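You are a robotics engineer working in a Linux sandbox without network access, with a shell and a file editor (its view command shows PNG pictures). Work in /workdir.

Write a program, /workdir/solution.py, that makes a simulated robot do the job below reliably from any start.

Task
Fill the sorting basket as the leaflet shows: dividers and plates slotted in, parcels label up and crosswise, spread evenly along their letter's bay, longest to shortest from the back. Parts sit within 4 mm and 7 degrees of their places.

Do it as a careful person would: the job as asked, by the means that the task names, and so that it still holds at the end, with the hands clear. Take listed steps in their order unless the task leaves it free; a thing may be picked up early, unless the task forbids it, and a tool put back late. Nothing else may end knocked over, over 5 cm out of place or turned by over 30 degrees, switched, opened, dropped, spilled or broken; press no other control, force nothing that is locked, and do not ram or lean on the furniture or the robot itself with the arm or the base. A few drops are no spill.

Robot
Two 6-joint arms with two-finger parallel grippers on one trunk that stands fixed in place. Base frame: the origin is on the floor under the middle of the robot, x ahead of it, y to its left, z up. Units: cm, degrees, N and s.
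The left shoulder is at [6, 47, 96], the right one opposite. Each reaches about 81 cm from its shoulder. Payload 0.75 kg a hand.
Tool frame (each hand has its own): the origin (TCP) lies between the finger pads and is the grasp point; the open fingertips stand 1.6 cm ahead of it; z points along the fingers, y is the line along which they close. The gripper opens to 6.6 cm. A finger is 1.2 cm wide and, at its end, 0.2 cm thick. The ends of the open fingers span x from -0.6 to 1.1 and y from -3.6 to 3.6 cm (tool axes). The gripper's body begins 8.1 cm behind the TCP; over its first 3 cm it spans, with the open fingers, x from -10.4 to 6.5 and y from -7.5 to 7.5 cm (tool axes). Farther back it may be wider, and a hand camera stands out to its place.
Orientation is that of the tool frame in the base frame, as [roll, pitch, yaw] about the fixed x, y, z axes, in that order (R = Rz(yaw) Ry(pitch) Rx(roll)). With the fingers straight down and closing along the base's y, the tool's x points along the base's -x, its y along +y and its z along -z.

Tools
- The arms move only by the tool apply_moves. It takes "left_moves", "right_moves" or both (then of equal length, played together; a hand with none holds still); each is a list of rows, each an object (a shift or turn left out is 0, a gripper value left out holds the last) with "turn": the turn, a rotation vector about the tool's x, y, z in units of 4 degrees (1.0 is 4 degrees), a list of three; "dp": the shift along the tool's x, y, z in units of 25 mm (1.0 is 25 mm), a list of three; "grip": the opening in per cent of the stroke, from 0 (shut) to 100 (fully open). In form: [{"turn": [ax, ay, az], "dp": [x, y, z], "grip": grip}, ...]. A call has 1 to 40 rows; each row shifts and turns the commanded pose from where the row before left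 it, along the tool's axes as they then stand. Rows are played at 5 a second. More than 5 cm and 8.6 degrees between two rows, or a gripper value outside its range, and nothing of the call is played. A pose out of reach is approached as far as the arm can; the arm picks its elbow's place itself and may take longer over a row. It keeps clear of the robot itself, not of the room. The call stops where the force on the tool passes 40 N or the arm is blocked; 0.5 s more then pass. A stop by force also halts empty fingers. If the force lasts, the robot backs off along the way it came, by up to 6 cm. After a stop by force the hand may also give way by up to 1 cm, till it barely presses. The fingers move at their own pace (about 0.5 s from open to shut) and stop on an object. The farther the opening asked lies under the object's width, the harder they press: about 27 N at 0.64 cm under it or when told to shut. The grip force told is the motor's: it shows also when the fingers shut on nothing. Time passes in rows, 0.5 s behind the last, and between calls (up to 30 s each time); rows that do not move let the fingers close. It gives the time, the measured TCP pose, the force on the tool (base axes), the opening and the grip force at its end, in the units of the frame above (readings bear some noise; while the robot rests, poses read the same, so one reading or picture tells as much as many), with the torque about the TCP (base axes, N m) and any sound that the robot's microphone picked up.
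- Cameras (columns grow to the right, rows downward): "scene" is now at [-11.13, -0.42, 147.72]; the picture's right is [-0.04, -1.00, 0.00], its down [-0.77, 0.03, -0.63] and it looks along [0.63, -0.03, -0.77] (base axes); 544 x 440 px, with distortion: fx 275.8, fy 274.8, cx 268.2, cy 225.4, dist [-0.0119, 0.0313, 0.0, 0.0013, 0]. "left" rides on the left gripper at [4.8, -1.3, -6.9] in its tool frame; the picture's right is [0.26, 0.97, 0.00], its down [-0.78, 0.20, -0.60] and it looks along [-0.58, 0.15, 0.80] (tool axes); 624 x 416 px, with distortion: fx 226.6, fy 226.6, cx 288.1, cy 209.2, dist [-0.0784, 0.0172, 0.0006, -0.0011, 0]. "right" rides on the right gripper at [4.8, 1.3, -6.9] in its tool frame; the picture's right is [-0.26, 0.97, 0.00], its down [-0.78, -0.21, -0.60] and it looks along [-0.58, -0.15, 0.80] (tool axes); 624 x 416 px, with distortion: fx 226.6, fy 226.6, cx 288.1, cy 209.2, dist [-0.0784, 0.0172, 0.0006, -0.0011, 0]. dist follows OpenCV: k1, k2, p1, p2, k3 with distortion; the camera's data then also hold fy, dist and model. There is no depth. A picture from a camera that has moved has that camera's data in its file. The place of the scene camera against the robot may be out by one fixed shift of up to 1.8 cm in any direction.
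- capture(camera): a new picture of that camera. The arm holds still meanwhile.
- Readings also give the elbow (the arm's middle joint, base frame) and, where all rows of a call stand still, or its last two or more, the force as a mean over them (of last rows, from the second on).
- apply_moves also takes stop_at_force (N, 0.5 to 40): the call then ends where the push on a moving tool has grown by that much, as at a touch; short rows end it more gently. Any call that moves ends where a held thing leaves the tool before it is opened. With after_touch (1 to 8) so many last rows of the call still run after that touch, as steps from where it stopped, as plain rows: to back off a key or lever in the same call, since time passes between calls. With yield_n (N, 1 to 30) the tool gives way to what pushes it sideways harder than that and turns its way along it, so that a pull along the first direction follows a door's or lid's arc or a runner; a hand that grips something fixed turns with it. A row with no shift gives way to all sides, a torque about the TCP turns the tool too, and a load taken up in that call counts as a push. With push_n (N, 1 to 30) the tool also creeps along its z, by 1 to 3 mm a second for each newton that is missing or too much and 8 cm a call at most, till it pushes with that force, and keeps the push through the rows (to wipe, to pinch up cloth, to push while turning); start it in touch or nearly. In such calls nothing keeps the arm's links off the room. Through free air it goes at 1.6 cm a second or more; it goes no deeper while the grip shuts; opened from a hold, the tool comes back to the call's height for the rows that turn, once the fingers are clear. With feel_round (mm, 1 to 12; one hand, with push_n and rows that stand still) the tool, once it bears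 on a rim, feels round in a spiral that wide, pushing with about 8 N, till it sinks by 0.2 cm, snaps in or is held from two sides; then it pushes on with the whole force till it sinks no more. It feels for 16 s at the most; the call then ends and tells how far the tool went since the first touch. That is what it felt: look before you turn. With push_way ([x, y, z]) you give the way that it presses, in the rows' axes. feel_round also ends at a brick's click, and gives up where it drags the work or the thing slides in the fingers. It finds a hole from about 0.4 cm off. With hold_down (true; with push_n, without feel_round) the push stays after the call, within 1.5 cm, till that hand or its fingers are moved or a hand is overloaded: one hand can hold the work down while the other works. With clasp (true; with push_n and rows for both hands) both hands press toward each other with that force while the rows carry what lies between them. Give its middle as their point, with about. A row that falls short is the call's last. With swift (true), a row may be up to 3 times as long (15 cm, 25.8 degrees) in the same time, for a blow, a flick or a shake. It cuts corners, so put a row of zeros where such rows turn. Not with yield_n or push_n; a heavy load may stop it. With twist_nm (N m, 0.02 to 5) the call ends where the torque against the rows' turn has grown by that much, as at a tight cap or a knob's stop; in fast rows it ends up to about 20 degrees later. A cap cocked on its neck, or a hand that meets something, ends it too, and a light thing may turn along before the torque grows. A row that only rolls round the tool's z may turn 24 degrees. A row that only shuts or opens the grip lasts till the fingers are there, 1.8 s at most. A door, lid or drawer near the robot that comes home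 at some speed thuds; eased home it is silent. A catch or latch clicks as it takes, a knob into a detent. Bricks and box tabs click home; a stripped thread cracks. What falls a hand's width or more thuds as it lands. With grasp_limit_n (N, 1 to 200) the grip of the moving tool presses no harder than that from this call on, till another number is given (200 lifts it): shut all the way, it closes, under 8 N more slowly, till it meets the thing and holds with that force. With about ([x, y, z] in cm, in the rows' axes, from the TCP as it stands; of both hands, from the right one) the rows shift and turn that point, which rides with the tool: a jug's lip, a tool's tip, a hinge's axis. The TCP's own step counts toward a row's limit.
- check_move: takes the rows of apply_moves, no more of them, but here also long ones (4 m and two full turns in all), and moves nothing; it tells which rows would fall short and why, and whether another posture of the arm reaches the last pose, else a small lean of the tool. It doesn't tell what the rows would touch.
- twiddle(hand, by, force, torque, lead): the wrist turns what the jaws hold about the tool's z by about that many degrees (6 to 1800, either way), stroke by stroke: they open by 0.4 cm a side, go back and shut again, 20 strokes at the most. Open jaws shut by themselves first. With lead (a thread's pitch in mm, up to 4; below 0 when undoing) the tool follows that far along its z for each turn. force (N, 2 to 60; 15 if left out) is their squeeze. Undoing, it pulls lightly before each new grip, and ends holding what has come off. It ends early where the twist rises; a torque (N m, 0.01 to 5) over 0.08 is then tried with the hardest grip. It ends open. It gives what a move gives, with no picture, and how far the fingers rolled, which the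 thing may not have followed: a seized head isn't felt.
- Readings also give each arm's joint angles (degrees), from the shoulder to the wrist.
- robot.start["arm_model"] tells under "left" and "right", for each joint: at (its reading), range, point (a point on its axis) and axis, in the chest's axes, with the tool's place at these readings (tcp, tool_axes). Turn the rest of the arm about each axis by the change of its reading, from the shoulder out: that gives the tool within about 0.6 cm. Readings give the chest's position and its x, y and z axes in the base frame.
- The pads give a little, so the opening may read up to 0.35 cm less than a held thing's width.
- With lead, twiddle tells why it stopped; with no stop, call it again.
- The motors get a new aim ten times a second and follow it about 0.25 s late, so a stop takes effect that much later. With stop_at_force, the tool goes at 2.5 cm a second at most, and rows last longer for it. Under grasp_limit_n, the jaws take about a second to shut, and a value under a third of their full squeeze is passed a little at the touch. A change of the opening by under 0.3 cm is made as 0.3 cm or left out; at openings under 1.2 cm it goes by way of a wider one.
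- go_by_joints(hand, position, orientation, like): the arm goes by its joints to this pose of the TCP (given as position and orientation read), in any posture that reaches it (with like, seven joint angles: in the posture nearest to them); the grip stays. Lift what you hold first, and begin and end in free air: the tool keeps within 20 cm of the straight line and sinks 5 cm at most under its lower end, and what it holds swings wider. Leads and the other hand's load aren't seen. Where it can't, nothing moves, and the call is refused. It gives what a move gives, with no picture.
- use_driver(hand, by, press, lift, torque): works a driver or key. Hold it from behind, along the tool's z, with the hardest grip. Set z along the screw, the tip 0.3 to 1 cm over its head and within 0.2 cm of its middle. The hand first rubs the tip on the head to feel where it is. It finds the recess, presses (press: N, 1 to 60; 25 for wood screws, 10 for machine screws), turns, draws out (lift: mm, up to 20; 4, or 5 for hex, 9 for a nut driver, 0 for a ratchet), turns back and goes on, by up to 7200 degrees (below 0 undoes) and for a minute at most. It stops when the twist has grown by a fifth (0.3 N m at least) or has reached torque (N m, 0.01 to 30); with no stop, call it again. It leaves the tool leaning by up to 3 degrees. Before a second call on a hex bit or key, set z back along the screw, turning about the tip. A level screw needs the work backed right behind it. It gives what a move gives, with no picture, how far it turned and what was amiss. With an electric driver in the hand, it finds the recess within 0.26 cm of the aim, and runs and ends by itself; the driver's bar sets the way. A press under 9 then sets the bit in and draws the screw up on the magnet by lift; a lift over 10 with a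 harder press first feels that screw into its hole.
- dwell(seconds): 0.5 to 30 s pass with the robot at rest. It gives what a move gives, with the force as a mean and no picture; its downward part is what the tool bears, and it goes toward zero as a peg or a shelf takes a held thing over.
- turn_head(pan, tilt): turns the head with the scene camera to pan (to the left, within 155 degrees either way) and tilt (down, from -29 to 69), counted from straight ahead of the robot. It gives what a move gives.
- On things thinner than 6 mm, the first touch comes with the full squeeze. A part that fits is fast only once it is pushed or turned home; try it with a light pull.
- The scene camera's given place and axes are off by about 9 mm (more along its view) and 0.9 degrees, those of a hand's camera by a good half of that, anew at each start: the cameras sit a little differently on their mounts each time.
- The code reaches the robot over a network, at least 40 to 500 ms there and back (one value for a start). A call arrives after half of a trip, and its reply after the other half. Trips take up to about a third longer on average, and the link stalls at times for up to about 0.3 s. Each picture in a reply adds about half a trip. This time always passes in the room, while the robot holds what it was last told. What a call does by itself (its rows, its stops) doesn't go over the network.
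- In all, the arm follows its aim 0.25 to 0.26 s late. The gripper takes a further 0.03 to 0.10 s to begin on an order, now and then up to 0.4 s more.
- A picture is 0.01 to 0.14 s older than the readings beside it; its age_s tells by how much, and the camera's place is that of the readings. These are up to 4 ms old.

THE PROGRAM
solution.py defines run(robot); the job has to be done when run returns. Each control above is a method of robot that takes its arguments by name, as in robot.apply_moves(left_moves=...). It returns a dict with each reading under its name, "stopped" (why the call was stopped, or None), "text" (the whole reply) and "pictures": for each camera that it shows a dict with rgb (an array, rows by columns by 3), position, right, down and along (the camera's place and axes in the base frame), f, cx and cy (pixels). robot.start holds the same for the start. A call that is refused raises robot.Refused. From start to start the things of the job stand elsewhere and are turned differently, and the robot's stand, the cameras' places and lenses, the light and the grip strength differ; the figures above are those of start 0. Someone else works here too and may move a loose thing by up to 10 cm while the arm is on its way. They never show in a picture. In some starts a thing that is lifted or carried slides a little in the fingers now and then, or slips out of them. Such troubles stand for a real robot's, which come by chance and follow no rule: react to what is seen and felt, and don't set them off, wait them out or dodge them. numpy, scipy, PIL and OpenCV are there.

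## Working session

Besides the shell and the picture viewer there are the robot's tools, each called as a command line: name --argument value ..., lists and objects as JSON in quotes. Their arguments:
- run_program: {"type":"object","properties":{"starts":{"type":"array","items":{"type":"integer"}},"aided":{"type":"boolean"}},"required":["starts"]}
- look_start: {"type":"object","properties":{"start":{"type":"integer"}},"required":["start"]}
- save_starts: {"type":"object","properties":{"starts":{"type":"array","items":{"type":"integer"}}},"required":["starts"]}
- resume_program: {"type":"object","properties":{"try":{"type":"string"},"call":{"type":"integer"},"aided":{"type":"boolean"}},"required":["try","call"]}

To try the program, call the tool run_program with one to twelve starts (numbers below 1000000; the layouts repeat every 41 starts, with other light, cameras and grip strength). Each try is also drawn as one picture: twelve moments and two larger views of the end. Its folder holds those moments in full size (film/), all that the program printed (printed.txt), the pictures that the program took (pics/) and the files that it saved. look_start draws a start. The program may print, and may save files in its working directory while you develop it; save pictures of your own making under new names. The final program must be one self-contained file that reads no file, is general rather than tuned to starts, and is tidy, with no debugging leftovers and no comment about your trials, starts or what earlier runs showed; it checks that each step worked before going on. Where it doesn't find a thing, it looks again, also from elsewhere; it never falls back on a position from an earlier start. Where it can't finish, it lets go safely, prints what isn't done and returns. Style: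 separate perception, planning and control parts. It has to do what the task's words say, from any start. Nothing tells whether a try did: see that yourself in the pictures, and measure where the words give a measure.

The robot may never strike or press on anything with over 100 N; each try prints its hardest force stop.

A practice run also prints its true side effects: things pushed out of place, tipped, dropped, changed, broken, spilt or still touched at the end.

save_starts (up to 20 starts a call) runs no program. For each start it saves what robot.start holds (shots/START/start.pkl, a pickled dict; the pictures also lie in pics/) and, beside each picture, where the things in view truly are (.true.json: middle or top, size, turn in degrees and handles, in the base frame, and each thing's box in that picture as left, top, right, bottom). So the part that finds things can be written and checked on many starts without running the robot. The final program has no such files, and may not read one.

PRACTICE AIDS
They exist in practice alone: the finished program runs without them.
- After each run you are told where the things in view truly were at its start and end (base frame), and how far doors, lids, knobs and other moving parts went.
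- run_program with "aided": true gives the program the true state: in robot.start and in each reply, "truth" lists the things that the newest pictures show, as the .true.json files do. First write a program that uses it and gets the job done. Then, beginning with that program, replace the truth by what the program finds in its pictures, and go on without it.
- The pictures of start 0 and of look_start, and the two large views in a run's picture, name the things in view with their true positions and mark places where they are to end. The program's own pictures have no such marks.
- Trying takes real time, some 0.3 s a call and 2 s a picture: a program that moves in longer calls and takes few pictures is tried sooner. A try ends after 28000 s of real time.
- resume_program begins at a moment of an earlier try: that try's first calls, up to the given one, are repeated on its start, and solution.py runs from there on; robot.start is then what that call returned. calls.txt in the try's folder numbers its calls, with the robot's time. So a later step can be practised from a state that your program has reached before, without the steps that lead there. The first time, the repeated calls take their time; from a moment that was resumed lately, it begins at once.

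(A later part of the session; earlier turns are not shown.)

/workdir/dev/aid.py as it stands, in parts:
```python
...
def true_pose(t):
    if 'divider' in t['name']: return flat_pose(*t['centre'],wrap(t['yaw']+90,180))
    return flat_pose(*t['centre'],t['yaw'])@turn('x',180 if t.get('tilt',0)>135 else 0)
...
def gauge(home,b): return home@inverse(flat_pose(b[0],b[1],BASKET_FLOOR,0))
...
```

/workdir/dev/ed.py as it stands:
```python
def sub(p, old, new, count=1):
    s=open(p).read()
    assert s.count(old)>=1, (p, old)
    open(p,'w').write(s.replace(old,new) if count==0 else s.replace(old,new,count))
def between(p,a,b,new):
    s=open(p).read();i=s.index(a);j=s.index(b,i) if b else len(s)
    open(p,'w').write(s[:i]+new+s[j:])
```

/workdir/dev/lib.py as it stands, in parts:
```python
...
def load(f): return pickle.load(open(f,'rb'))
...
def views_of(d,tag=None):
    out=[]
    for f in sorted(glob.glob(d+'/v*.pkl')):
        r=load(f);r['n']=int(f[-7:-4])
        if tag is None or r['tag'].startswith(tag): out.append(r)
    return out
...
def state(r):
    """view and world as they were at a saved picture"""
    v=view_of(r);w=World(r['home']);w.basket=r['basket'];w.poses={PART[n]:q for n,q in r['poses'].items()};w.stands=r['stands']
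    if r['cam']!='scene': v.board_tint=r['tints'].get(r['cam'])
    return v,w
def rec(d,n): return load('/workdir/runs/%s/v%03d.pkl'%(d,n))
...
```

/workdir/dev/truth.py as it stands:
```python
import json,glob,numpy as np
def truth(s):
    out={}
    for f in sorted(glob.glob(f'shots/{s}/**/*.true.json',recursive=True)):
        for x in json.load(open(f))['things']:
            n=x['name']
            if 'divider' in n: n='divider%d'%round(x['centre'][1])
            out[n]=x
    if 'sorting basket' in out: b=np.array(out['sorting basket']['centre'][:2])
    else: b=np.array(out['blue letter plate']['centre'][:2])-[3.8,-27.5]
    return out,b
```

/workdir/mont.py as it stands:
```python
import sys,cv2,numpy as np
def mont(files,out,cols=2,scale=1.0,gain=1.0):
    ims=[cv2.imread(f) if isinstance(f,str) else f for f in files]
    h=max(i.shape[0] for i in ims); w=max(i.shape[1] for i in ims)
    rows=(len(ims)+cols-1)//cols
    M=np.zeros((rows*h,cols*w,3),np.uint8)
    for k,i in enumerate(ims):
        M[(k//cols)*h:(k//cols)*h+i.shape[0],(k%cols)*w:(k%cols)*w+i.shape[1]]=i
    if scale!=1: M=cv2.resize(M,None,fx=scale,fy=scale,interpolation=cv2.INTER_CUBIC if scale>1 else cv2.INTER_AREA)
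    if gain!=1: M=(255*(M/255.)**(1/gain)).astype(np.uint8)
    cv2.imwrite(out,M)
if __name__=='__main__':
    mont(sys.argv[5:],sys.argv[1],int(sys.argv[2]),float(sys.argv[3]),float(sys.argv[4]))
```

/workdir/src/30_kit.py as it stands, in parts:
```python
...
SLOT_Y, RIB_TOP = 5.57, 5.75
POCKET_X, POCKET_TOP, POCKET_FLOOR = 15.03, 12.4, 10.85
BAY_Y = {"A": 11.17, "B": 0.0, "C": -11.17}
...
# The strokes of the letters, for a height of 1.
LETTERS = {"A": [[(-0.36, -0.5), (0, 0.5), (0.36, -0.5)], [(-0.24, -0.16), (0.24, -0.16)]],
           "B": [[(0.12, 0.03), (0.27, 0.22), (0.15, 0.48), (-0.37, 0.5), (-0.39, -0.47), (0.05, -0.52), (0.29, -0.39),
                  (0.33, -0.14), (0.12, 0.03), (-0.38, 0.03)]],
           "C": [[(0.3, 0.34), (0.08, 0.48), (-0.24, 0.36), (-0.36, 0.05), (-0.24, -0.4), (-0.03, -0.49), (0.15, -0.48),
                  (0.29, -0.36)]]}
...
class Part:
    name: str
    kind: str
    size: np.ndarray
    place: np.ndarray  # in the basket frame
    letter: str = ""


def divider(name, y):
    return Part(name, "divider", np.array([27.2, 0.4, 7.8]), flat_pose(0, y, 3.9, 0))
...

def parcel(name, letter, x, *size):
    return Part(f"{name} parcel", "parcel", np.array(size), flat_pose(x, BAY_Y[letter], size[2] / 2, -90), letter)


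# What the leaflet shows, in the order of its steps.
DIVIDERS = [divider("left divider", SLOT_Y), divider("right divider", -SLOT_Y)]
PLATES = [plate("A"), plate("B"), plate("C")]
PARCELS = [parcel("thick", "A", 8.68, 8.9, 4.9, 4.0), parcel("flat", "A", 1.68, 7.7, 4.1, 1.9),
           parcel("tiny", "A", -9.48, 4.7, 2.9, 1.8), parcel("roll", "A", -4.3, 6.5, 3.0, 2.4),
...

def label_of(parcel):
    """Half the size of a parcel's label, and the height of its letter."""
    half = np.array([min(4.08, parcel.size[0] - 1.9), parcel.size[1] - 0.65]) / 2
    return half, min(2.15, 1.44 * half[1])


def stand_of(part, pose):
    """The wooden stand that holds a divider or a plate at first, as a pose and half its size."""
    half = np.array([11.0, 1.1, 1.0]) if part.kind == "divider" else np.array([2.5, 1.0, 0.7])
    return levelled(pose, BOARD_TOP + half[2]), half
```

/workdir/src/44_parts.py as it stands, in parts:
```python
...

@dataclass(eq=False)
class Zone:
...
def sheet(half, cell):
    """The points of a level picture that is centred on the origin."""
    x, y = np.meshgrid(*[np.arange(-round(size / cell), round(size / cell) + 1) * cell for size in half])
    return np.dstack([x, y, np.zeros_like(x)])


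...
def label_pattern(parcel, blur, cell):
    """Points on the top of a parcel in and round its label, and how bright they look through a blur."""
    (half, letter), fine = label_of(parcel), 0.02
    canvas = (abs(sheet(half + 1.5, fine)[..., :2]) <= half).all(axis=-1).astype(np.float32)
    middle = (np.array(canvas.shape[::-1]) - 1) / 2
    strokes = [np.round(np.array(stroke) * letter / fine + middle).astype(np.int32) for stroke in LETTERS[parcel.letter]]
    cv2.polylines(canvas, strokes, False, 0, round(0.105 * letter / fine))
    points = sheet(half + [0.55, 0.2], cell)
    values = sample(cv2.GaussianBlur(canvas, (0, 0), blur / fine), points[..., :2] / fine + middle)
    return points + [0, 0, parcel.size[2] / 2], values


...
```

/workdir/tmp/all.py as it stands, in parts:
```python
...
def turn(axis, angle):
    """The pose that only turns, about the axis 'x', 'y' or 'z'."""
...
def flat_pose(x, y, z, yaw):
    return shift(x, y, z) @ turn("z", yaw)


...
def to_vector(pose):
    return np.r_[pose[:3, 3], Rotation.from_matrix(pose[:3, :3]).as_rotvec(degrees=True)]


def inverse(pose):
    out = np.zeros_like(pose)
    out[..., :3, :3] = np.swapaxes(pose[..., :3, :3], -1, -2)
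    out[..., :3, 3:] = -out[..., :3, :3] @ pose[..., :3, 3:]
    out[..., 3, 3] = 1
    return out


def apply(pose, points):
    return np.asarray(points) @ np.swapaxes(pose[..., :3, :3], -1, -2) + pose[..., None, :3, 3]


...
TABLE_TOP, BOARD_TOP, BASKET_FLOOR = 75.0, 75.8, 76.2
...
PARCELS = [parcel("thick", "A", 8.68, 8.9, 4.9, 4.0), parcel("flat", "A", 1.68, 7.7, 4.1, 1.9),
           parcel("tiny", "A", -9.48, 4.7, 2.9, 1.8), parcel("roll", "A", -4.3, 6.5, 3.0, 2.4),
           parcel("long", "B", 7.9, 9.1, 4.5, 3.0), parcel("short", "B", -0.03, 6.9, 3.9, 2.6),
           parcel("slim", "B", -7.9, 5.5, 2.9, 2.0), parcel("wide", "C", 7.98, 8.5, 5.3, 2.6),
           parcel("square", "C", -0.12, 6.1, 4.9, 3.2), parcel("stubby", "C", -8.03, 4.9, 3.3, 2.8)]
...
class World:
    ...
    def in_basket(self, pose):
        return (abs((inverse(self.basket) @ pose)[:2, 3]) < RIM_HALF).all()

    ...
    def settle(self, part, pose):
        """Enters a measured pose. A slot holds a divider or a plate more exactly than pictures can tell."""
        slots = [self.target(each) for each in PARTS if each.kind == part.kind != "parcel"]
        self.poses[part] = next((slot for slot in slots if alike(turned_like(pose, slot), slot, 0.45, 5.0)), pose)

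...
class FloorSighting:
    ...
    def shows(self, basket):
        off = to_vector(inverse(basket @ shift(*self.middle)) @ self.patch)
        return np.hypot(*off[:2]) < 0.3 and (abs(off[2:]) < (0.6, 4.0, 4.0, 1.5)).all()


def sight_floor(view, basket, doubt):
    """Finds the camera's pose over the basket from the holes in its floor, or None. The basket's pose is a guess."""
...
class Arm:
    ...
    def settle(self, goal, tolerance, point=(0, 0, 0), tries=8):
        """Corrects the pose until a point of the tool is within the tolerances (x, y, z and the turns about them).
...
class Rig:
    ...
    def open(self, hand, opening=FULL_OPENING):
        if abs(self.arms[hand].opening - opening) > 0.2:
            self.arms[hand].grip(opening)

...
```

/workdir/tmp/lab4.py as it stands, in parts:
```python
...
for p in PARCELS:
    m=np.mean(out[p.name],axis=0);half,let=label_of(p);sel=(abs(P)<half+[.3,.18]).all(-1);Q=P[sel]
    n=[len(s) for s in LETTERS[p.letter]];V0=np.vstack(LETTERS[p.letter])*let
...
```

View /workdir/tmp/m.png

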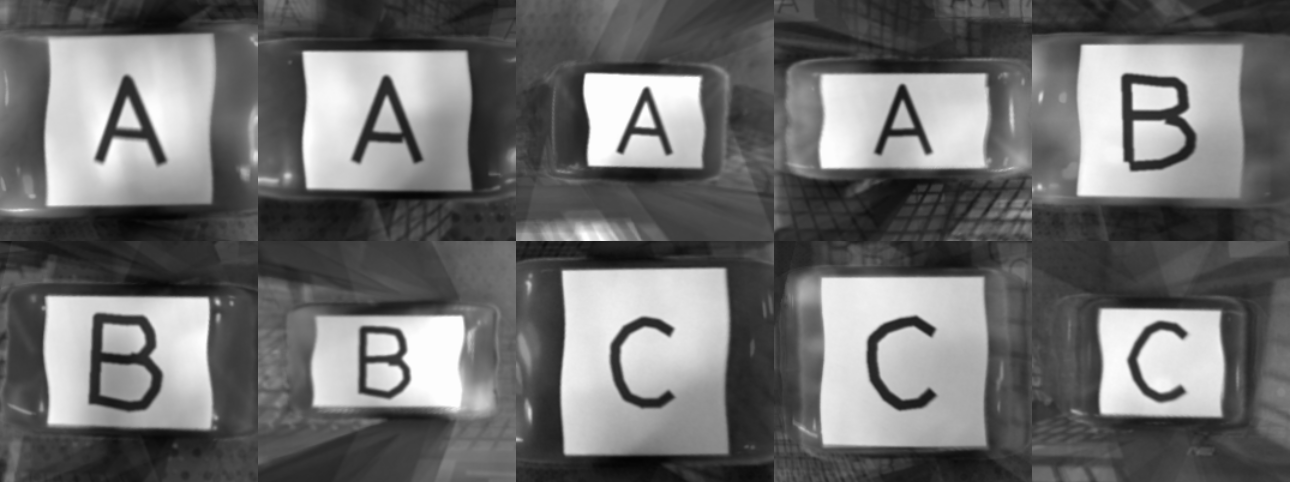

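```bash
cd /workdir && python3 - <<'E'
import sys;sys.path.insert(0,'dev')
from ed import *
p='src/30_kit.py'
between(p,'LETTERS = {','@dataclass','''LETTERS = {"A": [[(-0.38, -0.48), (0, 0.5), (0.4, -0.5)], [(-0.25, -0.18), (0.28, -0.2)]],
           "B": [[(0.13, 0.03), (0.26, 0.21), (0.18, 0.44), (-0.37, 0.48), (-0.37, -0.47), (0.06, -0.51), (0.3, -0.33),
                  (0.32, -0.15), (0.13, 0.03), (-0.37, 0.04)]],
           "C": [[(0.3, 0.38), (0.07, 0.5), (-0.21, 0.4), (-0.38, 0.1), (-0.28, -0.32), (-0.06, -0.5), (0.17, -0.49),
                  (0.3, -0.39)]]}


''')
sub(p,'''    letter: str = ""
''','''    letter: str = ""
    letter_height: float = 0.0
    label_skew: float = 0.0
''')
between(p,'def parcel(name','# What the leaflet','''def parcel(name, letter, x, size, *label):
    place = flat_pose(x, BAY_Y[letter], size[2] / 2, -90)
    return Part(f"{name} parcel", "parcel", np.array(size), place, letter, *label)


''')
between(p,'PARCELS = [','PARTS = ','''PARCELS = [parcel("thick", "A", 8.68, (8.9, 4.9, 4.0), 2.01, -2.0),
           parcel("flat", "A", 1.68, (7.7, 4.1, 1.9), 1.97, 0.0),
           parcel("tiny", "A", -9.48, (4.7, 2.9, 1.8), 1.52, 1.7),
           parcel("roll", "A", -4.3, (6.5, 3.0, 2.4), 1.57, 0.0),
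           parcel("long", "B", 7.9, (9.1, 4.5, 3.0), 2.2, 0.0),
           parcel("short", "B", -0.03, (6.9, 3.9, 2.6), 2.2, 1.0),
           parcel("slim", "B", -7.9, (5.5, 2.9, 2.0), 1.66, 0.0),
           parcel("wide", "C", 7.98, (8.5, 5.3, 2.6), 2.07, -1.1),
           parcel("square", "C", -0.12, (6.1, 4.9, 3.2), 2.11, 0.0),
           parcel("stubby", "C", -8.03, (4.9, 3.3, 2.8), 1.84, 1.1)]
''')
between(p,'def label_of(parcel)','def stand_of','''def label_half(parcel):
    return np.array([min(4.1, parcel.size[0] - 1.85), parcel.size[1] - 0.65]) / 2


''')
sub(p,'POCKET_X, POCKET_TOP, POCKET_FLOOR = 15.03','POCKET_X, POCKET_TOP, POCKET_FLOOR = 15.05')
p='src/44_parts.py'
between(p,'    (half, letter), fine = label_of','    points = sheet(half + [0.55','''    half, fine = label_half(parcel), 0.02
    on_paper = apply(turn("z", -parcel.label_skew), sheet(half + 1.5, fine))
    canvas = (abs(on_paper[..., :2]) <= half).all(axis=-1).astype(np.float32)
    middle, scale = (np.array(canvas.shape[::-1]) - 1) / 2, parcel.letter_height / fine
    strokes = [np.round(np.array(stroke) * scale + middle).astype(np.int32) for stroke in LETTERS[parcel.letter]]
    cv2.polylines(canvas, strokes, False, 0, round(0.11 * scale))
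''')
E
sed -i 's/half,let=label_of(p)/half,let=label_half(p),p.letter_height/' tmp/lab.py tmp/lab4.py
python3 tmp/lab3.py; python3 tmp/lab.py
for s in 0 7 12; do grep -n -A12 "^slide" runs/016_start$s/log.txt | grep -v "pick\|put\|grip\|confirm\|RESULT\|seated" | cut -c1-140 | head -40; done
```

```text
thick parcel 16 ratio by start [1.001, 1.012, 1.007, 1.016] dist 8.2 score 0.84..0.93 seen 1.00
flat parcel 30 ratio by start [1.031, 1.02, 1.021, 1.004] dist 7.6 score 0.90..0.97 seen 1.00
tiny parcel 16 ratio by start [1.02, 1.018, 1.008, 1.028] dist 9.3 score 0.86..0.96 seen 1.00
roll parcel 11 ratio by start [1.037, 1.001, 1.001, 1.02] dist 8.3 score 0.89..0.95 seen 1.00
long parcel 40 ratio by start [1.009, 1.012, 0.987, 0.995] dist 7.6 score 0.89..0.96 seen 1.00
short parcel 10 ratio by start [1.007, 1.014, 1.008, 0.98] dist 8.5 score 0.08..0.95 seen 1.00
slim parcel 17 ratio by start [1.02, 1.032, 1.022, 1.02] dist 9.0 score 0.69..0.96 seen 1.00
wide parcel 8 ratio by start [0.993, 0.987, 1.005, 0.992] dist 7.8 score 0.95..0.98 seen 1.00
square parcel 12 ratio by start [1.02, 0.979, 0.992, 1.013] dist 6.9 score 0.92..0.94 seen 1.00
stubby parcel 18 ratio by start [1.028, 0.996, 0.996] dist 8.5 score 0.26..0.97 seen 1.00
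thick parcel 6 fit-truth [ 0.01 -0.01 -0.01 -0.26] sd [0.12 0.11 0.36] score 0.955
flat parcel 3 fit-truth [0.01 0.01 0.01 0.01] sd [0.01 0.03 0.33] score 0.962
tiny parcel 10 fit-truth [-0.08 -0.06  0.    0.28] sd [0.09 0.12 0.36] score 0.960
roll parcel 8 fit-truth [-0.06 -0.09  0.   -0.08] sd [0.06 0.09 0.26] score 0.955
long parcel 5 fit-truth [-0.01  0.04  0.    0.01] sd [0.06 0.03 0.3 ] score 0.952
short parcel 9 fit-truth [ 0.01 -0.02  0.    0.15] sd [0.07 0.08 0.21] score 0.950
slim parcel 11 fit-truth [ 0.03 -0.09 -0.01 -0.06] sd [0.15 0.12 0.28] score 0.944
wide parcel 6 fit-truth [-0.03 -0.01 -0.    0.05] sd [0.06 0.07 0.18] score 0.973
square parcel 1 fit-truth [-0.   -0.01 -0.   -0.14] sd [0. 0. 0.] score 0.962
stubby parcel 8 fit-truth [-0.09  0.03 -0.    0.21] sd [0.07 0.09 0.3 ] score 0.956
4:slide to [-13.02  -1.85] t=121 real 190 call 56 v25
5-    basket [-0.01 -0.15 -0.05] [-0.02 -0.15] -0.05
6-    basket [0.21 0.27 0.96] [-12.65  -1.38] 1.47
7-left divider t=191 real 249 call 82 v31
10-  SEARCH left divider [ 55.7  -35.43  79.71] t=203 real 258 call 85 v32
11-  SEARCHED False False t=470 real 483 call 208 v93
12-  EXC Traceback (most recent call last):
13-  File "solution.py", line 2606, in wrapped
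14-    try: action(*a)
15-         ~~~~~~^^^^
16-  File "solution.py", line 2385, in step
--
59:slide to [-13.     0.15] t=646 real 666 call 325 v111
60-    basket [-0.04 -0.24  0.09] [-12.54  -1.43] 1.78
61-    basket [ 0.03 -0.15 -0.69] [-13.24  -0.37] -1.45
62-    basket [-0.   -0.09 -0.37] [-13.19  -0.36] -1.41
63-    basket [-0.07 -0.01 -0.38] [-13.2   -0.35] -1.42
64-    basket [-0.04  0.   -0.25] [-13.19  -0.33] -1.34
65-    basket [-0.02  0.04 -0.12] [-13.15  -0.35] -1.31
70-    basket unseen [-13.15  -0.35] -1.31
--
403:slide to [-7.95  4.09] t=2210 real 2198 call 1186 v321
404-    basket [-0.06 -0.2   0.03] [-13.16  -0.41] -1.47
405-    basket [ 0.06 -0.48 -1.83] [-10.03   1.38] -6.11
406-    basket [ 0.06 -0.51 -2.01] [-9.04  1.92] -5.82
407-    basket [-0.02 -0.43 -1.99] [-9.03  1.93] -5.79
408-    basket [ 0.04 -0.45 -2.01] [-8.99  1.96] -5.80
409-    basket [-0.02 -0.7  -2.81] [-8.88  2.08] -5.90
410-  EXC Trouble('something is in the way of the left arm')
411-  TROUBLE t=2269 real 2283 call 1225 v327 NoneType: None
412-
413-  RELOCATE t=2270 real 2284 call 1226 v327
414:slide to [-7.95  4.09] t=2280 real 2303 call 1230 v328
415-  EXC Trouble('something is in the way of the left arm')
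416-  TROUBLE t=2296 real 2312 call 1233 v328 NoneType: None
417-
418-  RELOCATE t=2297 real 2312 call 1234 v328
419:slide to [-7.95  4.09] t=2307 real 2331 call 1238 v329
420-  EXC Trouble('something is in the way of the left arm')
421-  TROUBLE t=2322 real 2339 call 1241 v329 NoneType: None
3:slide to [-13.     1.98] t=127 real 195 call 55 v25
4-    basket [-0.    0.01  0.04] [-0.    0.01] 0.04
5-    basket [ 0.28 -0.09 -0.39] [-12.58   1.63] -0.96
6-left divider t=214 real 266 call 80 v31
14-right divider t=256 real 311 call 106 v35
--
246:slide to [0. 0.] t=1197 real 1285 call 609 v152
247-    basket [0.03 0.   0.02] [-12.63   1.63] -1.02
248-    basket [ 0.13 -0.    0.17] [-1.31  1.62] 1.80
249-    basket [ 0.08 -0.03  0.36] [-1.14  1.52] 2.18
250-    basket [ 0.09 -0.01  0.47] [-1.05  1.47] 2.30
251-    basket [-0.06  0.15  0.47] [-0.35  1.07] 2.66
252-    basket [-0.08  0.23  0.48] [-0.13  0.91] 2.93
253-  EXC Trouble('something is in the way of the right arm')
254-  TROUBLE t=1255 real 1372 call 647 v158 NoneType: None
255-
256-  RELOCATE t=1257 real 1374 call 649 v158
257:slide to [0. 0.] t=1267 real 1381 call 653 v159
258-  EXC Trouble('something is in the way of the right arm')
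259-  TROUBLE t=1275 real 1387 call 656 v159 NoneType: None
260-
261-  RELOCATE t=1276 real 1387 call 657 v159
262:slide to [0. 0.] t=1286 real 1395 call 661 v160
263-  EXC Trouble('something is in the way of the right arm')
264-  TROUBLE t=1294 real 1400 call 664 v160 NoneType: None
265-
266-  RELOCATE t=1295 real 1401 call 665 v160
267-end t=1310 real 1411 call 670 v161
```

```bash
cd /workdir
ls runs/016_start0/film; python3 -c "
from PIL import Image
import glob
for f in sorted(glob.glob('runs/016_start0/film/*')): print(f,Image.open(f).size)
print(Image.open('runs/016_start0/film.png').size)"; tail -8 runs/016_start0/log.txt | cut -c1-150
```

```text
00_0s.png
01_152s.png
02_313s.png
03_758s.png
04_1092s.png
05_1409s.png
06_1751s.png
07_2275s.png
08_2381s.png
09_2524s.png
10_2961s.png
11_3212s.png
runs/016_start0/film/00_0s.png (640, 400)
runs/016_start0/film/01_152s.png (640, 400)
runs/016_start0/film/02_313s.png (640, 400)
runs/016_start0/film/03_758s.png (640, 400)
runs/016_start0/film/04_1092s.png (640, 400)
runs/016_start0/film/05_1409s.png (640, 400)
runs/016_start0/film/06_1751s.png (640, 400)
runs/016_start0/film/07_2275s.png (640, 400)
runs/016_start0/film/08_2381s.png (640, 400)
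runs/016_start0/film/09_2524s.png (640, 400)
runs/016_start0/film/10_2961s.png (640, 400)
runs/016_start0/film/11_3212s.png (640, 400)
(1280, 1000)
slide to [0. 0.] t=3161 real 3563 call 1872 v415
    basket [-0.01  0.03  0.05] [-8.29  3.1 ] -2.57
    basket [0.17 0.79 2.71] [-1.04  0.1 ] 3.33
    basket [0.07 0.07 0.77] [-0.4   0.32] 1.96
    basket [-0.08  0.05  0.5 ] [-0.4   0.33] 1.96
    basket [0.39 0.24 0.7 ] [0.11 0.54] 2.18
    basket [-0.29 -0.14 -0.33] [-0.21  0.51] 1.29
end t=3212 real 3655 call 1919 v421
```

View /workdir/runs/016_start0/film.png

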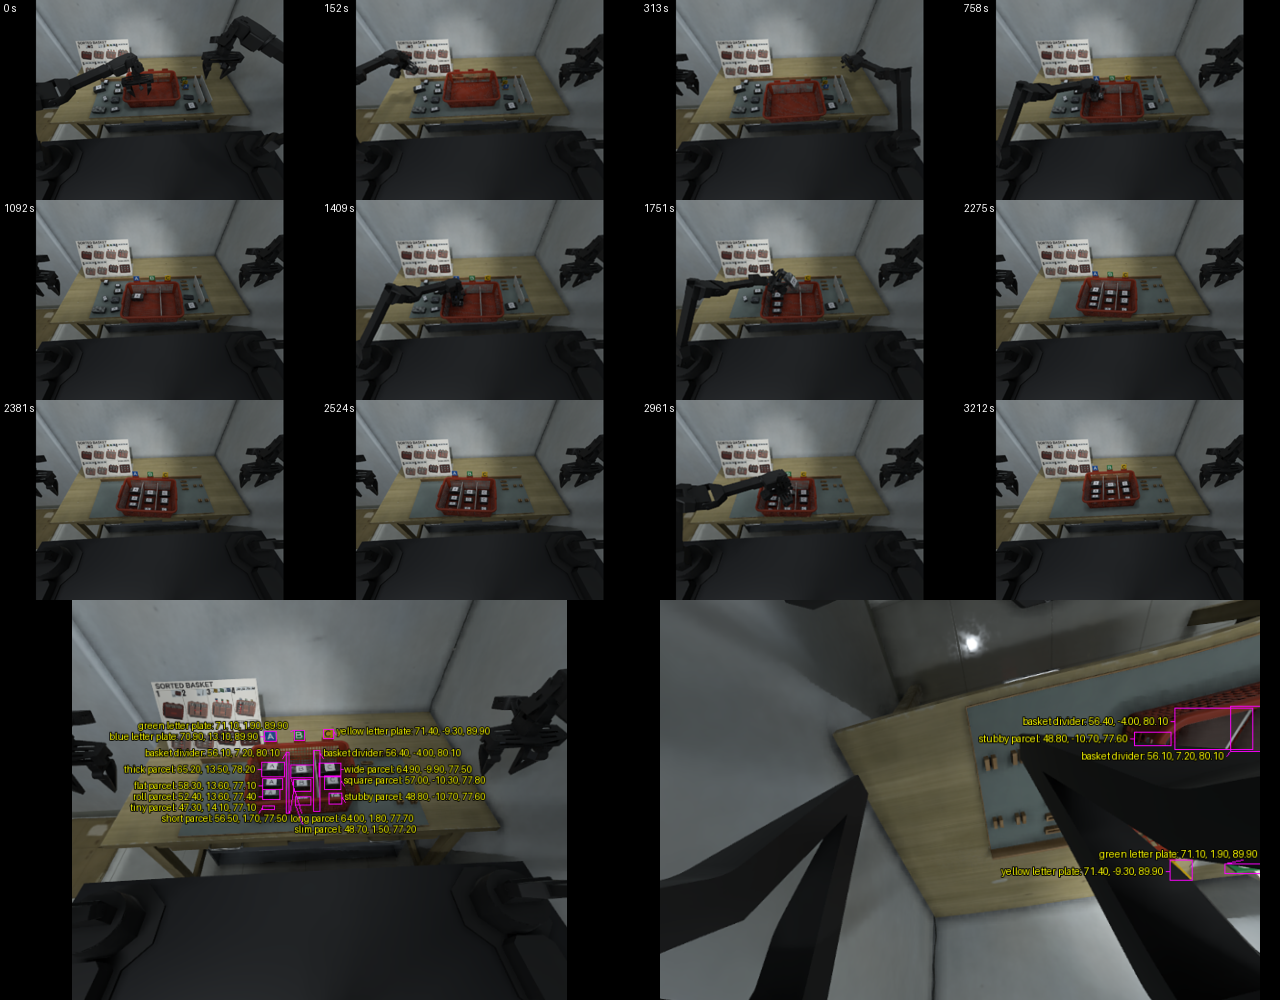

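```bash
cd /workdir && cat > tmp/tr.py <<'E'
exec(open('/workdir/dev/lib.py').read())
d=sys.argv[1];T={};last=None
for r in views_of('runs/'+d):
    now={t['name']:t for t in r['truth'] or [] if 'divider' not in t['name']}
    T.update(now)
    if 'sorting basket' not in now: continue
    b=now['sorting basket'];B=flat_pose(*b['centre'][:2],BASKET_FLOOR,b['yaw']+90)
    row={p.name[:5]:(inverse(B)@true_pose(now[p.name])-p.place)[:2,3] for p in PARCELS if p.name in now}
    row={k:v for k,v in row.items() if abs(v).max()<2.5}
    last=last or {}
    if any(k not in last or abs(v-last[k]).max()>.25 for k,v in row.items()):
        print(r['n'],r['tag'][:14],b['centre'][:2],b['yaw'],' '.join('%s %.1f,%.1f'%(k,*v) for k,v in row.items()));last.update(row)
E
python3 tmp/tr.py 016_start0 | tail -32 | cut -c1-230
```

```text
226 grip flat parc [43.2, 0.6] -92.0 thick -1.5,0.1 flat  -1.9,-0.2
227 grip flat parc [43.2, 0.6] -92.0 thick -1.3,0.1 flat  -0.1,-0.4
228 grip flat parc [43.2, 0.6] -92.0 thick 0.0,0.1 flat  -0.1,-0.1
258 grip tiny parc [43.2, 0.6] -92.0 thick 0.0,0.1 flat  -0.1,-0.1 tiny  -2.1,-0.2
259 grip tiny parc [43.2, 0.6] -92.0 thick 0.0,0.1 flat  -0.1,-0.1 tiny  -0.1,0.0
262 grip roll parc [43.2, 0.6] -92.0 thick 0.0,0.1 flat  -0.1,-0.1 tiny  -0.1,0.1 roll  -1.8,-0.2
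264 grip roll parc [43.2, 0.6] -92.0 thick 0.0,0.1 flat  -0.1,-0.1 tiny  -0.1,0.1 roll  -0.3,-0.3
271 grip long parc [43.2, 0.6] -92.0 thick 0.0,0.1 flat  -0.1,-0.1 tiny  -0.1,0.1 roll  -0.2,-0.2 long  -2.5,0.1
272 grip long parc [43.2, 0.6] -92.0 thick 0.0,0.1 flat  -0.1,-0.1 tiny  -0.1,0.1 roll  -0.2,-0.2 long  -0.7,-0.1
273 grip long parc [43.2, 0.6] -92.0 thick 0.0,0.1 flat  -0.1,-0.1 tiny  -0.1,0.1 roll  -0.2,-0.2 long  -0.4,-0.0
275 grip short par [43.2, 0.6] -92.0 thick 0.0,0.1 flat  -0.1,-0.1 tiny  -0.1,0.1 roll  -0.2,-0.2 long  -0.4,-0.0 short -1.9,-0.2
276 grip short par [43.2, 0.6] -92.0 thick 0.0,0.1 flat  -0.1,-0.1 tiny  -0.1,0.1 roll  -0.2,-0.2 long  -0.4,-0.0 short -0.2,-0.2
280 grip slim parc [43.2, 0.6] -92.0 thick 0.0,0.1 flat  -0.1,-0.1 tiny  -0.1,0.1 roll  -0.2,-0.2 long  -0.4,-0.0 short 0.0,0.0 slim  -1.5,-0.6
281 grip slim parc [43.2, 0.6] -92.0 thick 0.0,0.1 flat  -0.1,-0.1 tiny  -0.1,0.1 roll  -0.2,-0.2 long  -0.4,-0.0 short 0.0,0.0 slim  0.1,-0.2
284 grip wide parc [43.2, 0.6] -92.0 thick 0.0,0.1 flat  -0.1,-0.1 tiny  -0.1,0.1 roll  -0.2,-0.2 long  -0.4,-0.0 short 0.0,0.0 slim  -0.0,-0.1 wide  -2.1,-0.2
285 grip wide parc [43.2, 0.6] -92.0 thick 0.0,0.1 flat  -0.1,-0.1 tiny  -0.1,0.1 roll  -0.2,-0.2 long  -0.4,-0.0 short 0.0,0.0 slim  -0.0,-0.1 wide  -0.3,0.0
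292 grip square pa [43.2, 0.6] -92.0 thick 0.0,0.1 flat  -0.1,-0.1 tiny  -0.1,0.1 roll  -0.2,-0.2 long  -0.4,-0.0 short 0.0,0.0 slim  -0.0,-0.1 wide  -0.2,0.1 squar -1.7,-0.3
293 grip square pa [43.2, 0.6] -92.0 thick 0.0,0.1 flat  -0.1,-0.1 tiny  -0.1,0.1 roll  -0.2,-0.2 long  -0.4,-0.0 short 0.0,0.0 slim  -0.0,-0.1 wide  -0.2,0.1 squar 0.2,-0.2
304 grip stubby pa [43.2, 0.6] -92.0 thick 0.0,0.1 flat  -0.1,-0.1 tiny  -0.1,0.1 roll  -0.2,-0.2 long  -0.4,-0.0 short 0.0,0.0 slim  -0.0,-0.1 wide  -0.2,0.1 squar 0.0,-0.0 stubb -1.9,0.0
305 grip stubby pa [43.2, 0.6] -92.0 thick 0.0,0.1 flat  -0.1,-0.1 tiny  -0.1,0.1 roll  -0.2,-0.2 long  -0.4,-0.0 short 0.0,0.0 slim  -0.0,-0.1 wide  -0.2,0.1 squar 0.0,-0.0 stubb 0.3,-0.2
306 grip stubby pa [43.2, 0.6] -92.0 thick 0.0,0.1 flat  -0.1,-0.1 tiny  -0.1,0.1 roll  -0.2,-0.2 long  -0.4,-0.0 short 0.0,0.0 slim  -0.0,-0.1 wide  -0.2,0.1 squar 0.0,-0.0 stubb 0.0,-0.3
318 grip long parc [43.2, 0.6] -92.0 thick 0.1,0.1 flat  -0.1,-0.1 tiny  -0.1,0.1 roll  -0.2,-0.1 long  -2.2,-0.0 short 0.0,0.0 slim  -0.0,-0.1 wide  -0.2,0.1 squar 0.0,-0.0 stubb 0.0,-0.2
319 grip long parc [43.2, 0.6] -92.0 thick 0.1,0.1 flat  -0.1,-0.1 tiny  -0.1,0.1 roll  -0.2,-0.1 long  -0.1,-0.0 short 0.0,0.0 slim  -0.0,-0.1 wide  -0.2,0.1 squar 0.0,-0.0 stubb 0.0,-0.2
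322 slide [46.3, 2.4] -96.0 thick 0.3,0.0 flat  0.2,-0.0 tiny  0.0,0.3 roll  0.0,-0.1 long  -0.2,-0.2 short 0.1,0.0 slim  0.1,-0.0 wide  -0.3,-0.2 squar -0.0,-0.1 stubb -0.0,-0.2
333 slide [47.8, 3.2] -97.0 thick 0.0,0.2 flat  -0.0,0.0 tiny  0.0,0.3 roll  -0.1,-0.0 long  -0.3,-0.1 short 0.0,0.0 slim  0.0,-0.1 wide  -0.2,-0.1 squar 0.1,-0.1 stubb -0.0,-0.3
335 slide [47.9, 3.2] -96.0 thick 0.3,0.0 flat  0.3,-0.0 tiny  0.2,0.4 roll  0.2,0.1 long  -0.2,-0.2 short 0.1,0.0 slim  0.1,0.1 wide  -0.3,-0.2 squar 0.1,-0.2 stubb -0.0,-0.2
374 slide [48.2, 3.7] -95.0 thick 0.5,-0.0 flat  0.4,0.1 tiny  0.5,0.5 roll  0.4,0.1 long  -0.2,-0.2 short 0.2,-0.1 slim  0.3,-0.1 wide  -0.1,-0.3 squar 0.2,-0.3 stubb 0.2,-0.4
389 slide [48.1, 3.8] -94.0 thick 0.7,-0.1 flat  0.6,0.1 tiny  0.7,0.7 roll  0.6,0.2 long  -0.2,-0.3 short 0.3,-0.1 slim  0.3,0.2 wide  -0.1,-0.3 squar 0.1,-0.3 stubb 0.1,-0.3
400 slide [47.9, 4.0] -94.0 thick 0.7,-0.1 flat  0.7,0.1 tiny  0.7,0.7 roll  0.7,0.3 long  -0.1,-0.3 short 0.3,-0.1 slim  0.4,0.1 wide  0.1,-0.3 squar 0.4,-0.3 stubb 0.3,-0.4
402 slide [47.8, 4.0] -93.0 thick 1.0,-0.2 flat  0.9,0.1 tiny  0.9,0.9 roll  0.9,0.3 long  -0.1,-0.4 short 0.4,-0.1 slim  0.5,0.1 wide  0.0,-0.4 squar 0.2,-0.3 stubb 0.2,-0.3
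410 slide [48.2, 3.9] -93.0 thick 0.9,-0.1 flat  0.8,0.2 tiny  0.8,0.8 roll  0.9,0.3 long  0.0,-0.3 short 0.4,-0.1 slim  0.5,0.0 wide  0.3,-0.3 squar 0.5,-0.3 stubb 0.4,-0.4
416 slide [55.3, 1.2] -87.0 thick 0.6,0.6 flat  0.8,0.8 tiny  0.8,1.4 roll  0.7,0.8 long  0.0,0.1 short 0.4,0.1 slim  0.5,0.1 wide  0.5,-0.5 squar 0.8,-0.8 stubb 0.5,-1.0
```

```bash
cd /workdir && sed -i 's/abs(v-last\[k\]).max()>.25 for k,v in row.items()):/abs(v-last[k]).max()>.25 for k,v in row.items()) or r["tag"] in ("slide","end","relocate"):/' tmp/tr.py && python3 tmp/tr.py 016_start7 | tail -12 | cut -c1-230; python3 tmp/tr.py 016_start0 | tail -22 | cut -c1-230; python3 - <<'E'
exec(open('/workdir/dev/lib.py').read())
for d,ns in (('016_start7',range(151,162)),('016_start0',range(414,422))):
  for n in ns:
    try: r=rec(d,n)
    except: continue
    print(n,[(t['name'][:6],t['centre'],t['yaw'],t.get('tilt')) for t in r['truth'] if t['name'][:5] in('sorti','blue ','yello','green')])
E
```

```text
128 grip wide parc [43.6, -7.3] -91.0 thick -1.0,-0.3 flat  -0.3,-0.1 tiny  0.1,0.1 roll  0.0,-0.0 long  -0.2,-0.2 short -0.1,-0.1 slim  0.0,-0.1 wide  -0.3,0.0
134 grip square pa [43.6, -7.3] -91.0 thick -1.0,-0.3 flat  -0.3,-0.1 tiny  0.1,0.1 roll  0.0,-0.0 long  -0.2,-0.2 short -0.1,-0.1 slim  0.0,-0.1 wide  -0.3,0.0 squar -2.0,0.5
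135 grip square pa [43.6, -7.3] -91.0 thick -1.0,-0.3 flat  -0.3,-0.1 tiny  0.1,0.1 roll  0.0,-0.0 long  -0.2,-0.2 short -0.1,-0.1 slim  0.0,-0.1 wide  -0.3,0.0 squar -2.0,0.0
136 grip square pa [43.6, -7.3] -91.0 thick -1.0,-0.3 flat  -0.3,-0.1 tiny  0.1,0.1 roll  0.0,-0.0 long  -0.2,-0.2 short -0.1,-0.1 slim  0.0,-0.1 wide  -0.3,0.0 squar -0.2,0.1
149 grip stubby pa [43.6, -7.3] -91.0 thick -1.0,-0.3 flat  -0.3,-0.1 tiny  0.1,0.1 roll  0.0,-0.0 long  -0.2,-0.2 short -0.1,-0.1 slim  0.0,-0.1 wide  -0.3,0.0 squar -0.3,-0.0 stubb -1.9,0.1
150 grip stubby pa [43.6, -7.3] -91.0 thick -1.0,-0.3 flat  -0.3,-0.1 tiny  0.1,0.1 roll  0.0,-0.0 long  -0.2,-0.2 short -0.1,-0.1 slim  0.0,-0.1 wide  -0.3,0.0 squar -0.3,-0.0 stubb -0.1,0.2
152 slide [43.6, -7.3] -91.0 thick -1.0,-0.3 flat  -0.3,-0.1 tiny  0.1,0.1 roll  0.0,-0.0 long  -0.2,-0.2 short -0.1,-0.1 slim  0.0,-0.1 wide  -0.3,0.0 squar -0.2,-0.0 stubb 0.0,0.1
153 slide [54.9, -7.5] -88.0 thick -1.0,-0.2 flat  -0.2,-0.0 tiny  0.2,0.3 roll  0.1,0.1 long  -0.2,-0.1 short -0.1,0.0 slim  -0.0,-0.0 wide  -0.3,0.1 squar -0.3,-0.0 stubb -0.1,0.1
154 slide [55.1, -7.5] -88.0 thick -1.0,-0.3 flat  -0.3,-0.0 tiny  0.1,0.1 roll  -0.0,-0.0 long  -0.2,-0.2 short -0.1,-0.1 slim  -0.0,-0.1 wide  -0.2,-0.0 squar -0.2,-0.0 stubb 0.0,0.0
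155 slide [55.2, -7.6] -88.0 thick -1.1,-0.2 flat  -0.3,-0.0 tiny  0.1,0.2 roll  -0.1,-0.0 long  -0.2,-0.1 short -0.1,0.0 slim  -0.0,-0.1 wide  -0.2,0.1 squar -0.2,-0.0 stubb 0.0,0.0
156 slide [55.9, -8.0] -87.0 thick -0.9,-0.4 flat  -0.2,-0.0 tiny  0.2,0.2 roll  0.1,0.1 long  -0.2,-0.2 short -0.1,0.0 slim  -0.0,-0.1 wide  -0.4,-0.0 squar -0.3,-0.0 stubb -0.1,0.2
157 slide [56.1, -8.2] -87.0 thick -1.0,-0.3 flat  -0.2,0.1 tiny  0.2,0.2 roll  -0.0,0.1 long  -0.2,-0.1 short -0.1,0.0 slim  -0.0,-0.1 wide  -0.3,0.1 squar -0.3,-0.0 stubb 0.0,0.2
398 slide [48.2, 3.8] -93.0 thick 0.8,-0.2 flat  0.7,0.1 tiny  0.7,0.8 roll  0.7,0.3 long  -0.2,-0.4 short 0.2,-0.1 slim  0.3,0.1 wide  -0.1,-0.4 squar 0.1,-0.3 stubb 0.0,-0.3
399 slide [48.1, 3.8] -93.0 thick 0.9,-0.2 flat  0.8,0.1 tiny  0.8,0.8 roll  0.8,0.3 long  -0.2,-0.3 short 0.3,-0.1 slim  0.4,0.1 wide  -0.1,-0.4 squar 0.2,-0.2 stubb 0.1,-0.3
400 slide [47.9, 4.0] -94.0 thick 0.7,-0.1 flat  0.7,0.1 tiny  0.7,0.7 roll  0.7,0.3 long  -0.1,-0.3 short 0.3,-0.1 slim  0.4,0.1 wide  0.1,-0.3 squar 0.4,-0.3 stubb 0.3,-0.4
401 slide [47.9, 4.1] -94.0 thick 0.7,-0.1 flat  0.6,0.0 tiny  0.7,0.6 roll  0.7,0.2 long  -0.2,-0.4 short 0.3,-0.1 slim  0.4,-0.0 wide  0.1,-0.4 squar 0.3,-0.3 stubb 0.3,-0.5
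402 slide [47.8, 4.0] -93.0 thick 1.0,-0.2 flat  0.9,0.1 tiny  0.9,0.9 roll  0.9,0.3 long  -0.1,-0.4 short 0.4,-0.1 slim  0.5,0.1 wide  0.0,-0.4 squar 0.2,-0.3 stubb 0.2,-0.3
403 slide [47.8, 4.0] -93.0 thick 1.0,-0.2 flat  0.9,0.1 tiny  0.9,0.9 roll  0.9,0.3 long  -0.1,-0.4 short 0.4,-0.1 slim  0.5,0.1 wide  0.0,-0.4 squar 0.2,-0.3 stubb 0.2,-0.3
404 slide [48.1, 4.0] -93.0 thick 0.9,-0.3 flat  0.8,0.1 tiny  0.8,0.8 roll  0.9,0.3 long  -0.1,-0.4 short 0.4,-0.1 slim  0.4,0.0 wide  0.1,-0.4 squar 0.3,-0.4 stubb 0.2,-0.5
405 slide [48.1, 3.9] -93.0 thick 0.9,-0.2 flat  0.8,0.2 tiny  0.8,0.8 roll  0.8,0.4 long  -0.1,-0.3 short 0.3,0.0 slim  0.4,0.1 wide  0.1,-0.3 squar 0.3,-0.3 stubb 0.2,-0.4
406 slide [47.9, 4.1] -93.0 thick 1.0,-0.3 flat  0.9,0.1 tiny  0.9,0.8 roll  0.9,0.3 long  -0.1,-0.4 short 0.4,-0.1 slim  0.5,0.0 wide  0.1,-0.4 squar 0.4,-0.4 stubb 0.2,-0.5
407 slide [47.9, 4.1] -93.0 thick 1.0,-0.3 flat  0.9,0.1 tiny  0.9,0.8 roll  0.9,0.3 long  -0.1,-0.4 short 0.3,-0.1 slim  0.4,0.0 wide  0.1,-0.4 squar 0.3,-0.4 stubb 0.2,-0.5
408 slide [47.9, 4.1] -93.0 thick 1.0,-0.3 flat  0.9,0.1 tiny  0.9,0.8 roll  0.9,0.3 long  -0.1,-0.4 short 0.3,-0.1 slim  0.4,0.0 wide  0.1,-0.4 squar 0.3,-0.4 stubb 0.2,-0.5
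409 slide [47.9, 4.1] -93.0 thick 1.0,-0.3 flat  0.9,0.1 tiny  0.9,0.8 roll  0.9,0.3 long  -0.1,-0.4 short 0.3,-0.1 slim  0.4,0.0 wide  0.1,-0.4 squar 0.3,-0.4 stubb 0.2,-0.5
410 slide [48.2, 3.9] -93.0 thick 0.9,-0.1 flat  0.8,0.2 tiny  0.8,0.8 roll  0.9,0.3 long  0.0,-0.3 short 0.4,-0.1 slim  0.5,0.0 wide  0.3,-0.3 squar 0.5,-0.3 stubb 0.4,-0.4
411 slide [48.1, 4.0] -93.0 thick 0.9,-0.2 flat  0.8,0.2 tiny  0.8,0.8 roll  0.8,0.3 long  -0.1,-0.3 short 0.3,-0.1 slim  0.4,0.0 wide  0.2,-0.3 squar 0.4,-0.3 stubb 0.3,-0.4
412 slide [48.0, 4.0] -93.0 thick 1.0,-0.2 flat  0.9,0.2 tiny  0.9,0.8 roll  0.9,0.3 long  0.0,-0.3 short 0.4,-0.1 slim  0.5,0.0 wide  0.3,-0.3 squar 0.5,-0.3 stubb 0.4,-0.4
414 relocate [48.0, 4.0] -93.0 thick 1.0,-0.2 flat  0.9,0.2 tiny  0.9,0.8 roll  0.9,0.3 long  0.0,-0.3 short 0.4,-0.1 slim  0.5,0.0 wide  0.3,-0.3 squar 0.5,-0.3 stubb 0.4,-0.4
415 slide [48.0, 4.0] -93.0 thick 1.0,-0.2 flat  0.9,0.2 tiny  0.9,0.8 roll  0.9,0.3 long  0.0,-0.3 short 0.4,-0.1 slim  0.5,0.0 wide  0.3,-0.3 squar 0.5,-0.3 stubb 0.4,-0.4
416 slide [55.3, 1.2] -87.0 thick 0.6,0.6 flat  0.8,0.8 tiny  0.8,1.4 roll  0.7,0.8 long  0.0,0.1 short 0.4,0.1 slim  0.5,0.1 wide  0.5,-0.5 squar 0.8,-0.8 stubb 0.5,-1.0
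417 slide [55.9, 1.4] -88.0 thick 0.7,0.6 flat  0.8,0.8 tiny  0.9,1.5 roll  0.8,1.0 long  0.0,0.0 short 0.4,0.2 slim  0.5,0.2 wide  0.5,-0.5 squar 0.7,-0.8 stubb 0.5,-0.9
418 slide [55.9, 1.4] -88.0 thick 0.7,0.6 flat  0.8,0.8 tiny  0.9,1.5 roll  0.9,1.0 long  0.0,0.0 short 0.4,0.1 slim  0.5,0.2 wide  0.5,-0.5 squar 0.7,-0.8 stubb 0.5,-0.9
419 slide [55.9, 1.4] -88.0 thick 0.8,0.6 flat  0.8,0.8 tiny  1.0,1.5 roll  0.9,1.0 long  0.0,0.0 short 0.4,0.1 slim  0.5,0.2 wide  0.6,-0.5 squar 0.8,-0.8 stubb 0.5,-0.9
420 slide [56.1, 1.6] -89.0 thick 0.7,0.6 flat  0.7,0.8 tiny  0.9,1.5 roll  0.8,0.9 long  0.0,0.1 short 0.4,0.1 slim  0.5,0.0 wide  0.6,-0.5 squar 0.8,-0.7 stubb 0.5,-1.0
151 [('blue l', [58.9, 3.5, 89.8], -91.0, 0), ('green ', [58.7, -7.6, 89.8], -91.0, 0), ('yellow', [58.4, -18.8, 89.8], -91.0, 0), ('sortin', [43.6, -7.3, 82.2], -91.0, 0)]
152 [('blue l', [58.9, 3.5, 89.8], -91.0, 0), ('green ', [58.7, -7.6, 89.8], -91.0, 0), ('yellow', [58.4, -18.8, 89.8], -91.0, 0), ('sortin', [43.6, -7.3, 82.2], -91.0, 0)]
153 [('blue l', [69.6, 4.1, 89.8], -88.0, 0), ('green ', [70.0, -7.1, 89.8], -88.0, 0), ('yellow', [70.3, -18.2, 89.8], -88.0, 0), ('sortin', [54.9, -7.5, 82.2], -88.0, 0)]
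154 [('blue l', [69.8, 4.1, 89.8], -88.0, 0), ('green ', [70.2, -7.0, 89.8], -88.0, 0), ('yellow', [70.6, -18.2, 89.8], -88.0, 0), ('sortin', [55.1, -7.5, 82.2], -88.0, 0)]
155 [('blue l', [69.9, 4.1, 89.8], -88.0, 0), ('green ', [70.3, -7.1, 89.8], -88.0, 0), ('yellow', [70.7, -18.2, 89.8], -88.0, 0), ('sortin', [55.2, -7.6, 82.2], -88.0, 0)]
156 [('blue l', [70.4, 3.8, 89.8], -87.0, 0), ('green ', [71.0, -7.4, 89.8], -87.0, 0), ('yellow', [71.4, -18.5, 89.8], -87.0, 0), ('sortin', [55.9, -8.0, 82.2], -87.0, 0)]
157 [('blue l', [70.6, 3.7, 89.8], -87.0, 0), ('green ', [71.2, -7.4, 89.8], -87.0, 0), ('yellow', [71.7, -18.6, 89.8], -87.0, 0), ('sortin', [56.1, -8.2, 82.2], -87.0, 0)]
158 [('blue l', [70.6, 3.8, 89.8], -87.0, 0), ('green ', [71.2, -7.4, 89.8], -87.0, 0), ('yellow', [71.8, -18.6, 89.8], -87.0, 0)]
159 [('blue l', [70.6, 3.8, 89.8], -87.0, 0), ('green ', [71.2, -7.4, 89.8], -87.0, 0), ('yellow', [71.8, -18.6, 89.8], -87.0, 0)]
160 [('blue l', [70.6, 3.8, 89.8], -87.0, 0), ('green ', [71.2, -7.4, 89.8], -87.0, 0), ('yellow', [71.8, -18.6, 89.8], -87.0, 0)]
161 [('blue l', [70.6, 3.8, 89.8], -87.0, 0), ('green ', [71.2, -7.4, 89.8], -87.0, 0), ('yellow', [71.8, -18.6, 89.8], -87.0, 0)]
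414 [('blue l', [63.7, 14.5, 89.8], -93.0, 0), ('green ', [63.1, 3.3, 89.8], -93.0, 0), ('yellow', [62.6, -7.8, 89.8], -92.0, 0), ('sortin', [48.0, 4.0, 82.2], -93.0, 0)]
415 [('blue l', [63.7, 14.5, 89.8], -93.0, 0), ('green ', [63.1, 3.3, 89.8], -93.0, 0), ('yellow', [62.6, -7.8, 89.8], -92.0, 0), ('sortin', [48.0, 4.0, 82.2], -93.0, 0)]
416 [('blue l', [69.6, 13.2, 89.8], -87.0, 0), ('green ', [70.3, 2.1, 89.8], -87.0, 0), ('yellow', [70.9, -9.1, 89.8], -87.0, 0), ('sortin', [55.3, 1.2, 82.2], -87.0, 0)]
417 [('blue l', [70.6, 13.1, 89.8], -88.0, 0), ('green ', [70.9, 2.0, 89.8], -88.0, 0), ('yellow', [71.3, -9.2, 89.8], -88.0, 0), ('sortin', [55.9, 1.4, 82.2], -88.0, 0)]
418 [('blue l', [70.6, 13.1, 89.8], -88.0, 0), ('green ', [70.9, 2.0, 89.8], -88.0, 0), ('yellow', [71.3, -9.2, 89.8], -88.0, 0), ('sortin', [55.9, 1.4, 82.2], -88.0, 0)]
419 [('blue l', [70.6, 13.1, 89.8], -88.0, 0), ('green ', [71.0, 2.0, 89.8], -88.0, 0), ('yellow', [71.3, -9.2, 89.8], -88.0, 0), ('sortin', [55.9, 1.4, 82.2], -88.0, 0)]
420 [('blue l', [70.9, 13.1, 89.8], -89.0, 0), ('green ', [71.2, 1.9, 89.8], -89.0, 0), ('yellow', [71.4, -9.3, 89.8], -89.0, 0), ('sortin', [56.1, 1.6, 82.2], -89.0, 0)]
421 [('blue l', [70.9, 13.1, 89.9], -89.0, 0), ('green ', [71.1, 1.9, 89.9], -89.0, 0), ('yellow', [71.4, -9.3, 89.9], -89.0, 0)]
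```

```bash
cd /workdir && cat > tmp/st.py <<'E'
exec(open('/workdir/dev/lib.py').read())
S=collections.defaultdict(collections.Counter);E=collections.defaultdict(list)
for d in ('016_start7','016_start12','016_start20'):
    R=views_of('runs/'+d);b0=next(t['centre'][:2] for r in R for t in r['truth'] or [] if t['name']=='sorting basket');B=None
    for r in R:
        for t in r['truth'] or []:
            if t['name']=='sorting basket': B=t
        tag=r['tag'].split()[0] if r['tag'] else ''
        if r['cam']=='scene' or tag not in('result','grip','confirm','slide','relocate'): continue
        v,w=state(r)
        if not w.in_basket(v.tool) or tag=='grip' and 'parcel' not in r['tag']: continue
        n=sum(w.in_basket(q) for p,q in w.poses.items() if p.kind=='parcel')
        G=gauge(r['home'],b0)@flat_pose(*B['centre'][:2],BASKET_FLOOR,B['yaw']+90)
        s=sight_floor(v,G,11.0);k='certain' if s and s.certain and s.shows(s.basket) else 'none'
        if k=='none':
            s=sight_floor(v,G,1.5)
            if s and s.certain and s.shows(s.basket): k='certain1.5'
            else:
                s=sight_floor(v,G,.4)
                if s and s.shows(G): k='unsure'
        S[tag,min(n//4,2)][k]+=1
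        if k!='none':
            e=to_vector(inverse(G)@s.basket)[[0,1,5]];E[k].append(e)
            if abs(e[:2]).max()>.4: print('BAD',d,r['n'],r['tag'],k,e,s.holes)
for k in sorted(S): print(k,dict(S[k]))
for k,e in E.items(): print(k,len(e),np.sqrt(np.mean(np.square(e),axis=0)))
E
time python3 tmp/st.py
```

```text
('confirm', np.int64(0)) {'certain': 11}
('confirm', np.int64(1)) {'certain': 17}
('confirm', np.int64(2)) {'certain': 2, 'certain1.5': 1}
('grip', np.int64(0)) {'certain': 19, 'unsure': 24, 'none': 7, 'certain1.5': 19}
('grip', np.int64(1)) {'certain1.5': 3, 'unsure': 45, 'none': 13, 'certain': 28}
('grip', np.int64(2)) {'certain': 12, 'unsure': 12, 'none': 11, 'certain1.5': 4}
('relocate', np.int64(0)) {'certain': 3, 'certain1.5': 1, 'unsure': 1}
('relocate', np.int64(1)) {'certain': 2}
('relocate', np.int64(2)) {'unsure': 1}
('result', np.int64(0)) {'certain': 5}
('slide', np.int64(0)) {'certain': 6}
('slide', np.int64(2)) {'certain': 5, 'unsure': 1}
certain 110 [0.05 0.05 0.08]
unsure 84 [0.07 0.06 0.18]
certain1.5 28 [0.06 0.04 0.12]
real	0m15.242s
user	0m15.096s
sys	0m0.321s
```

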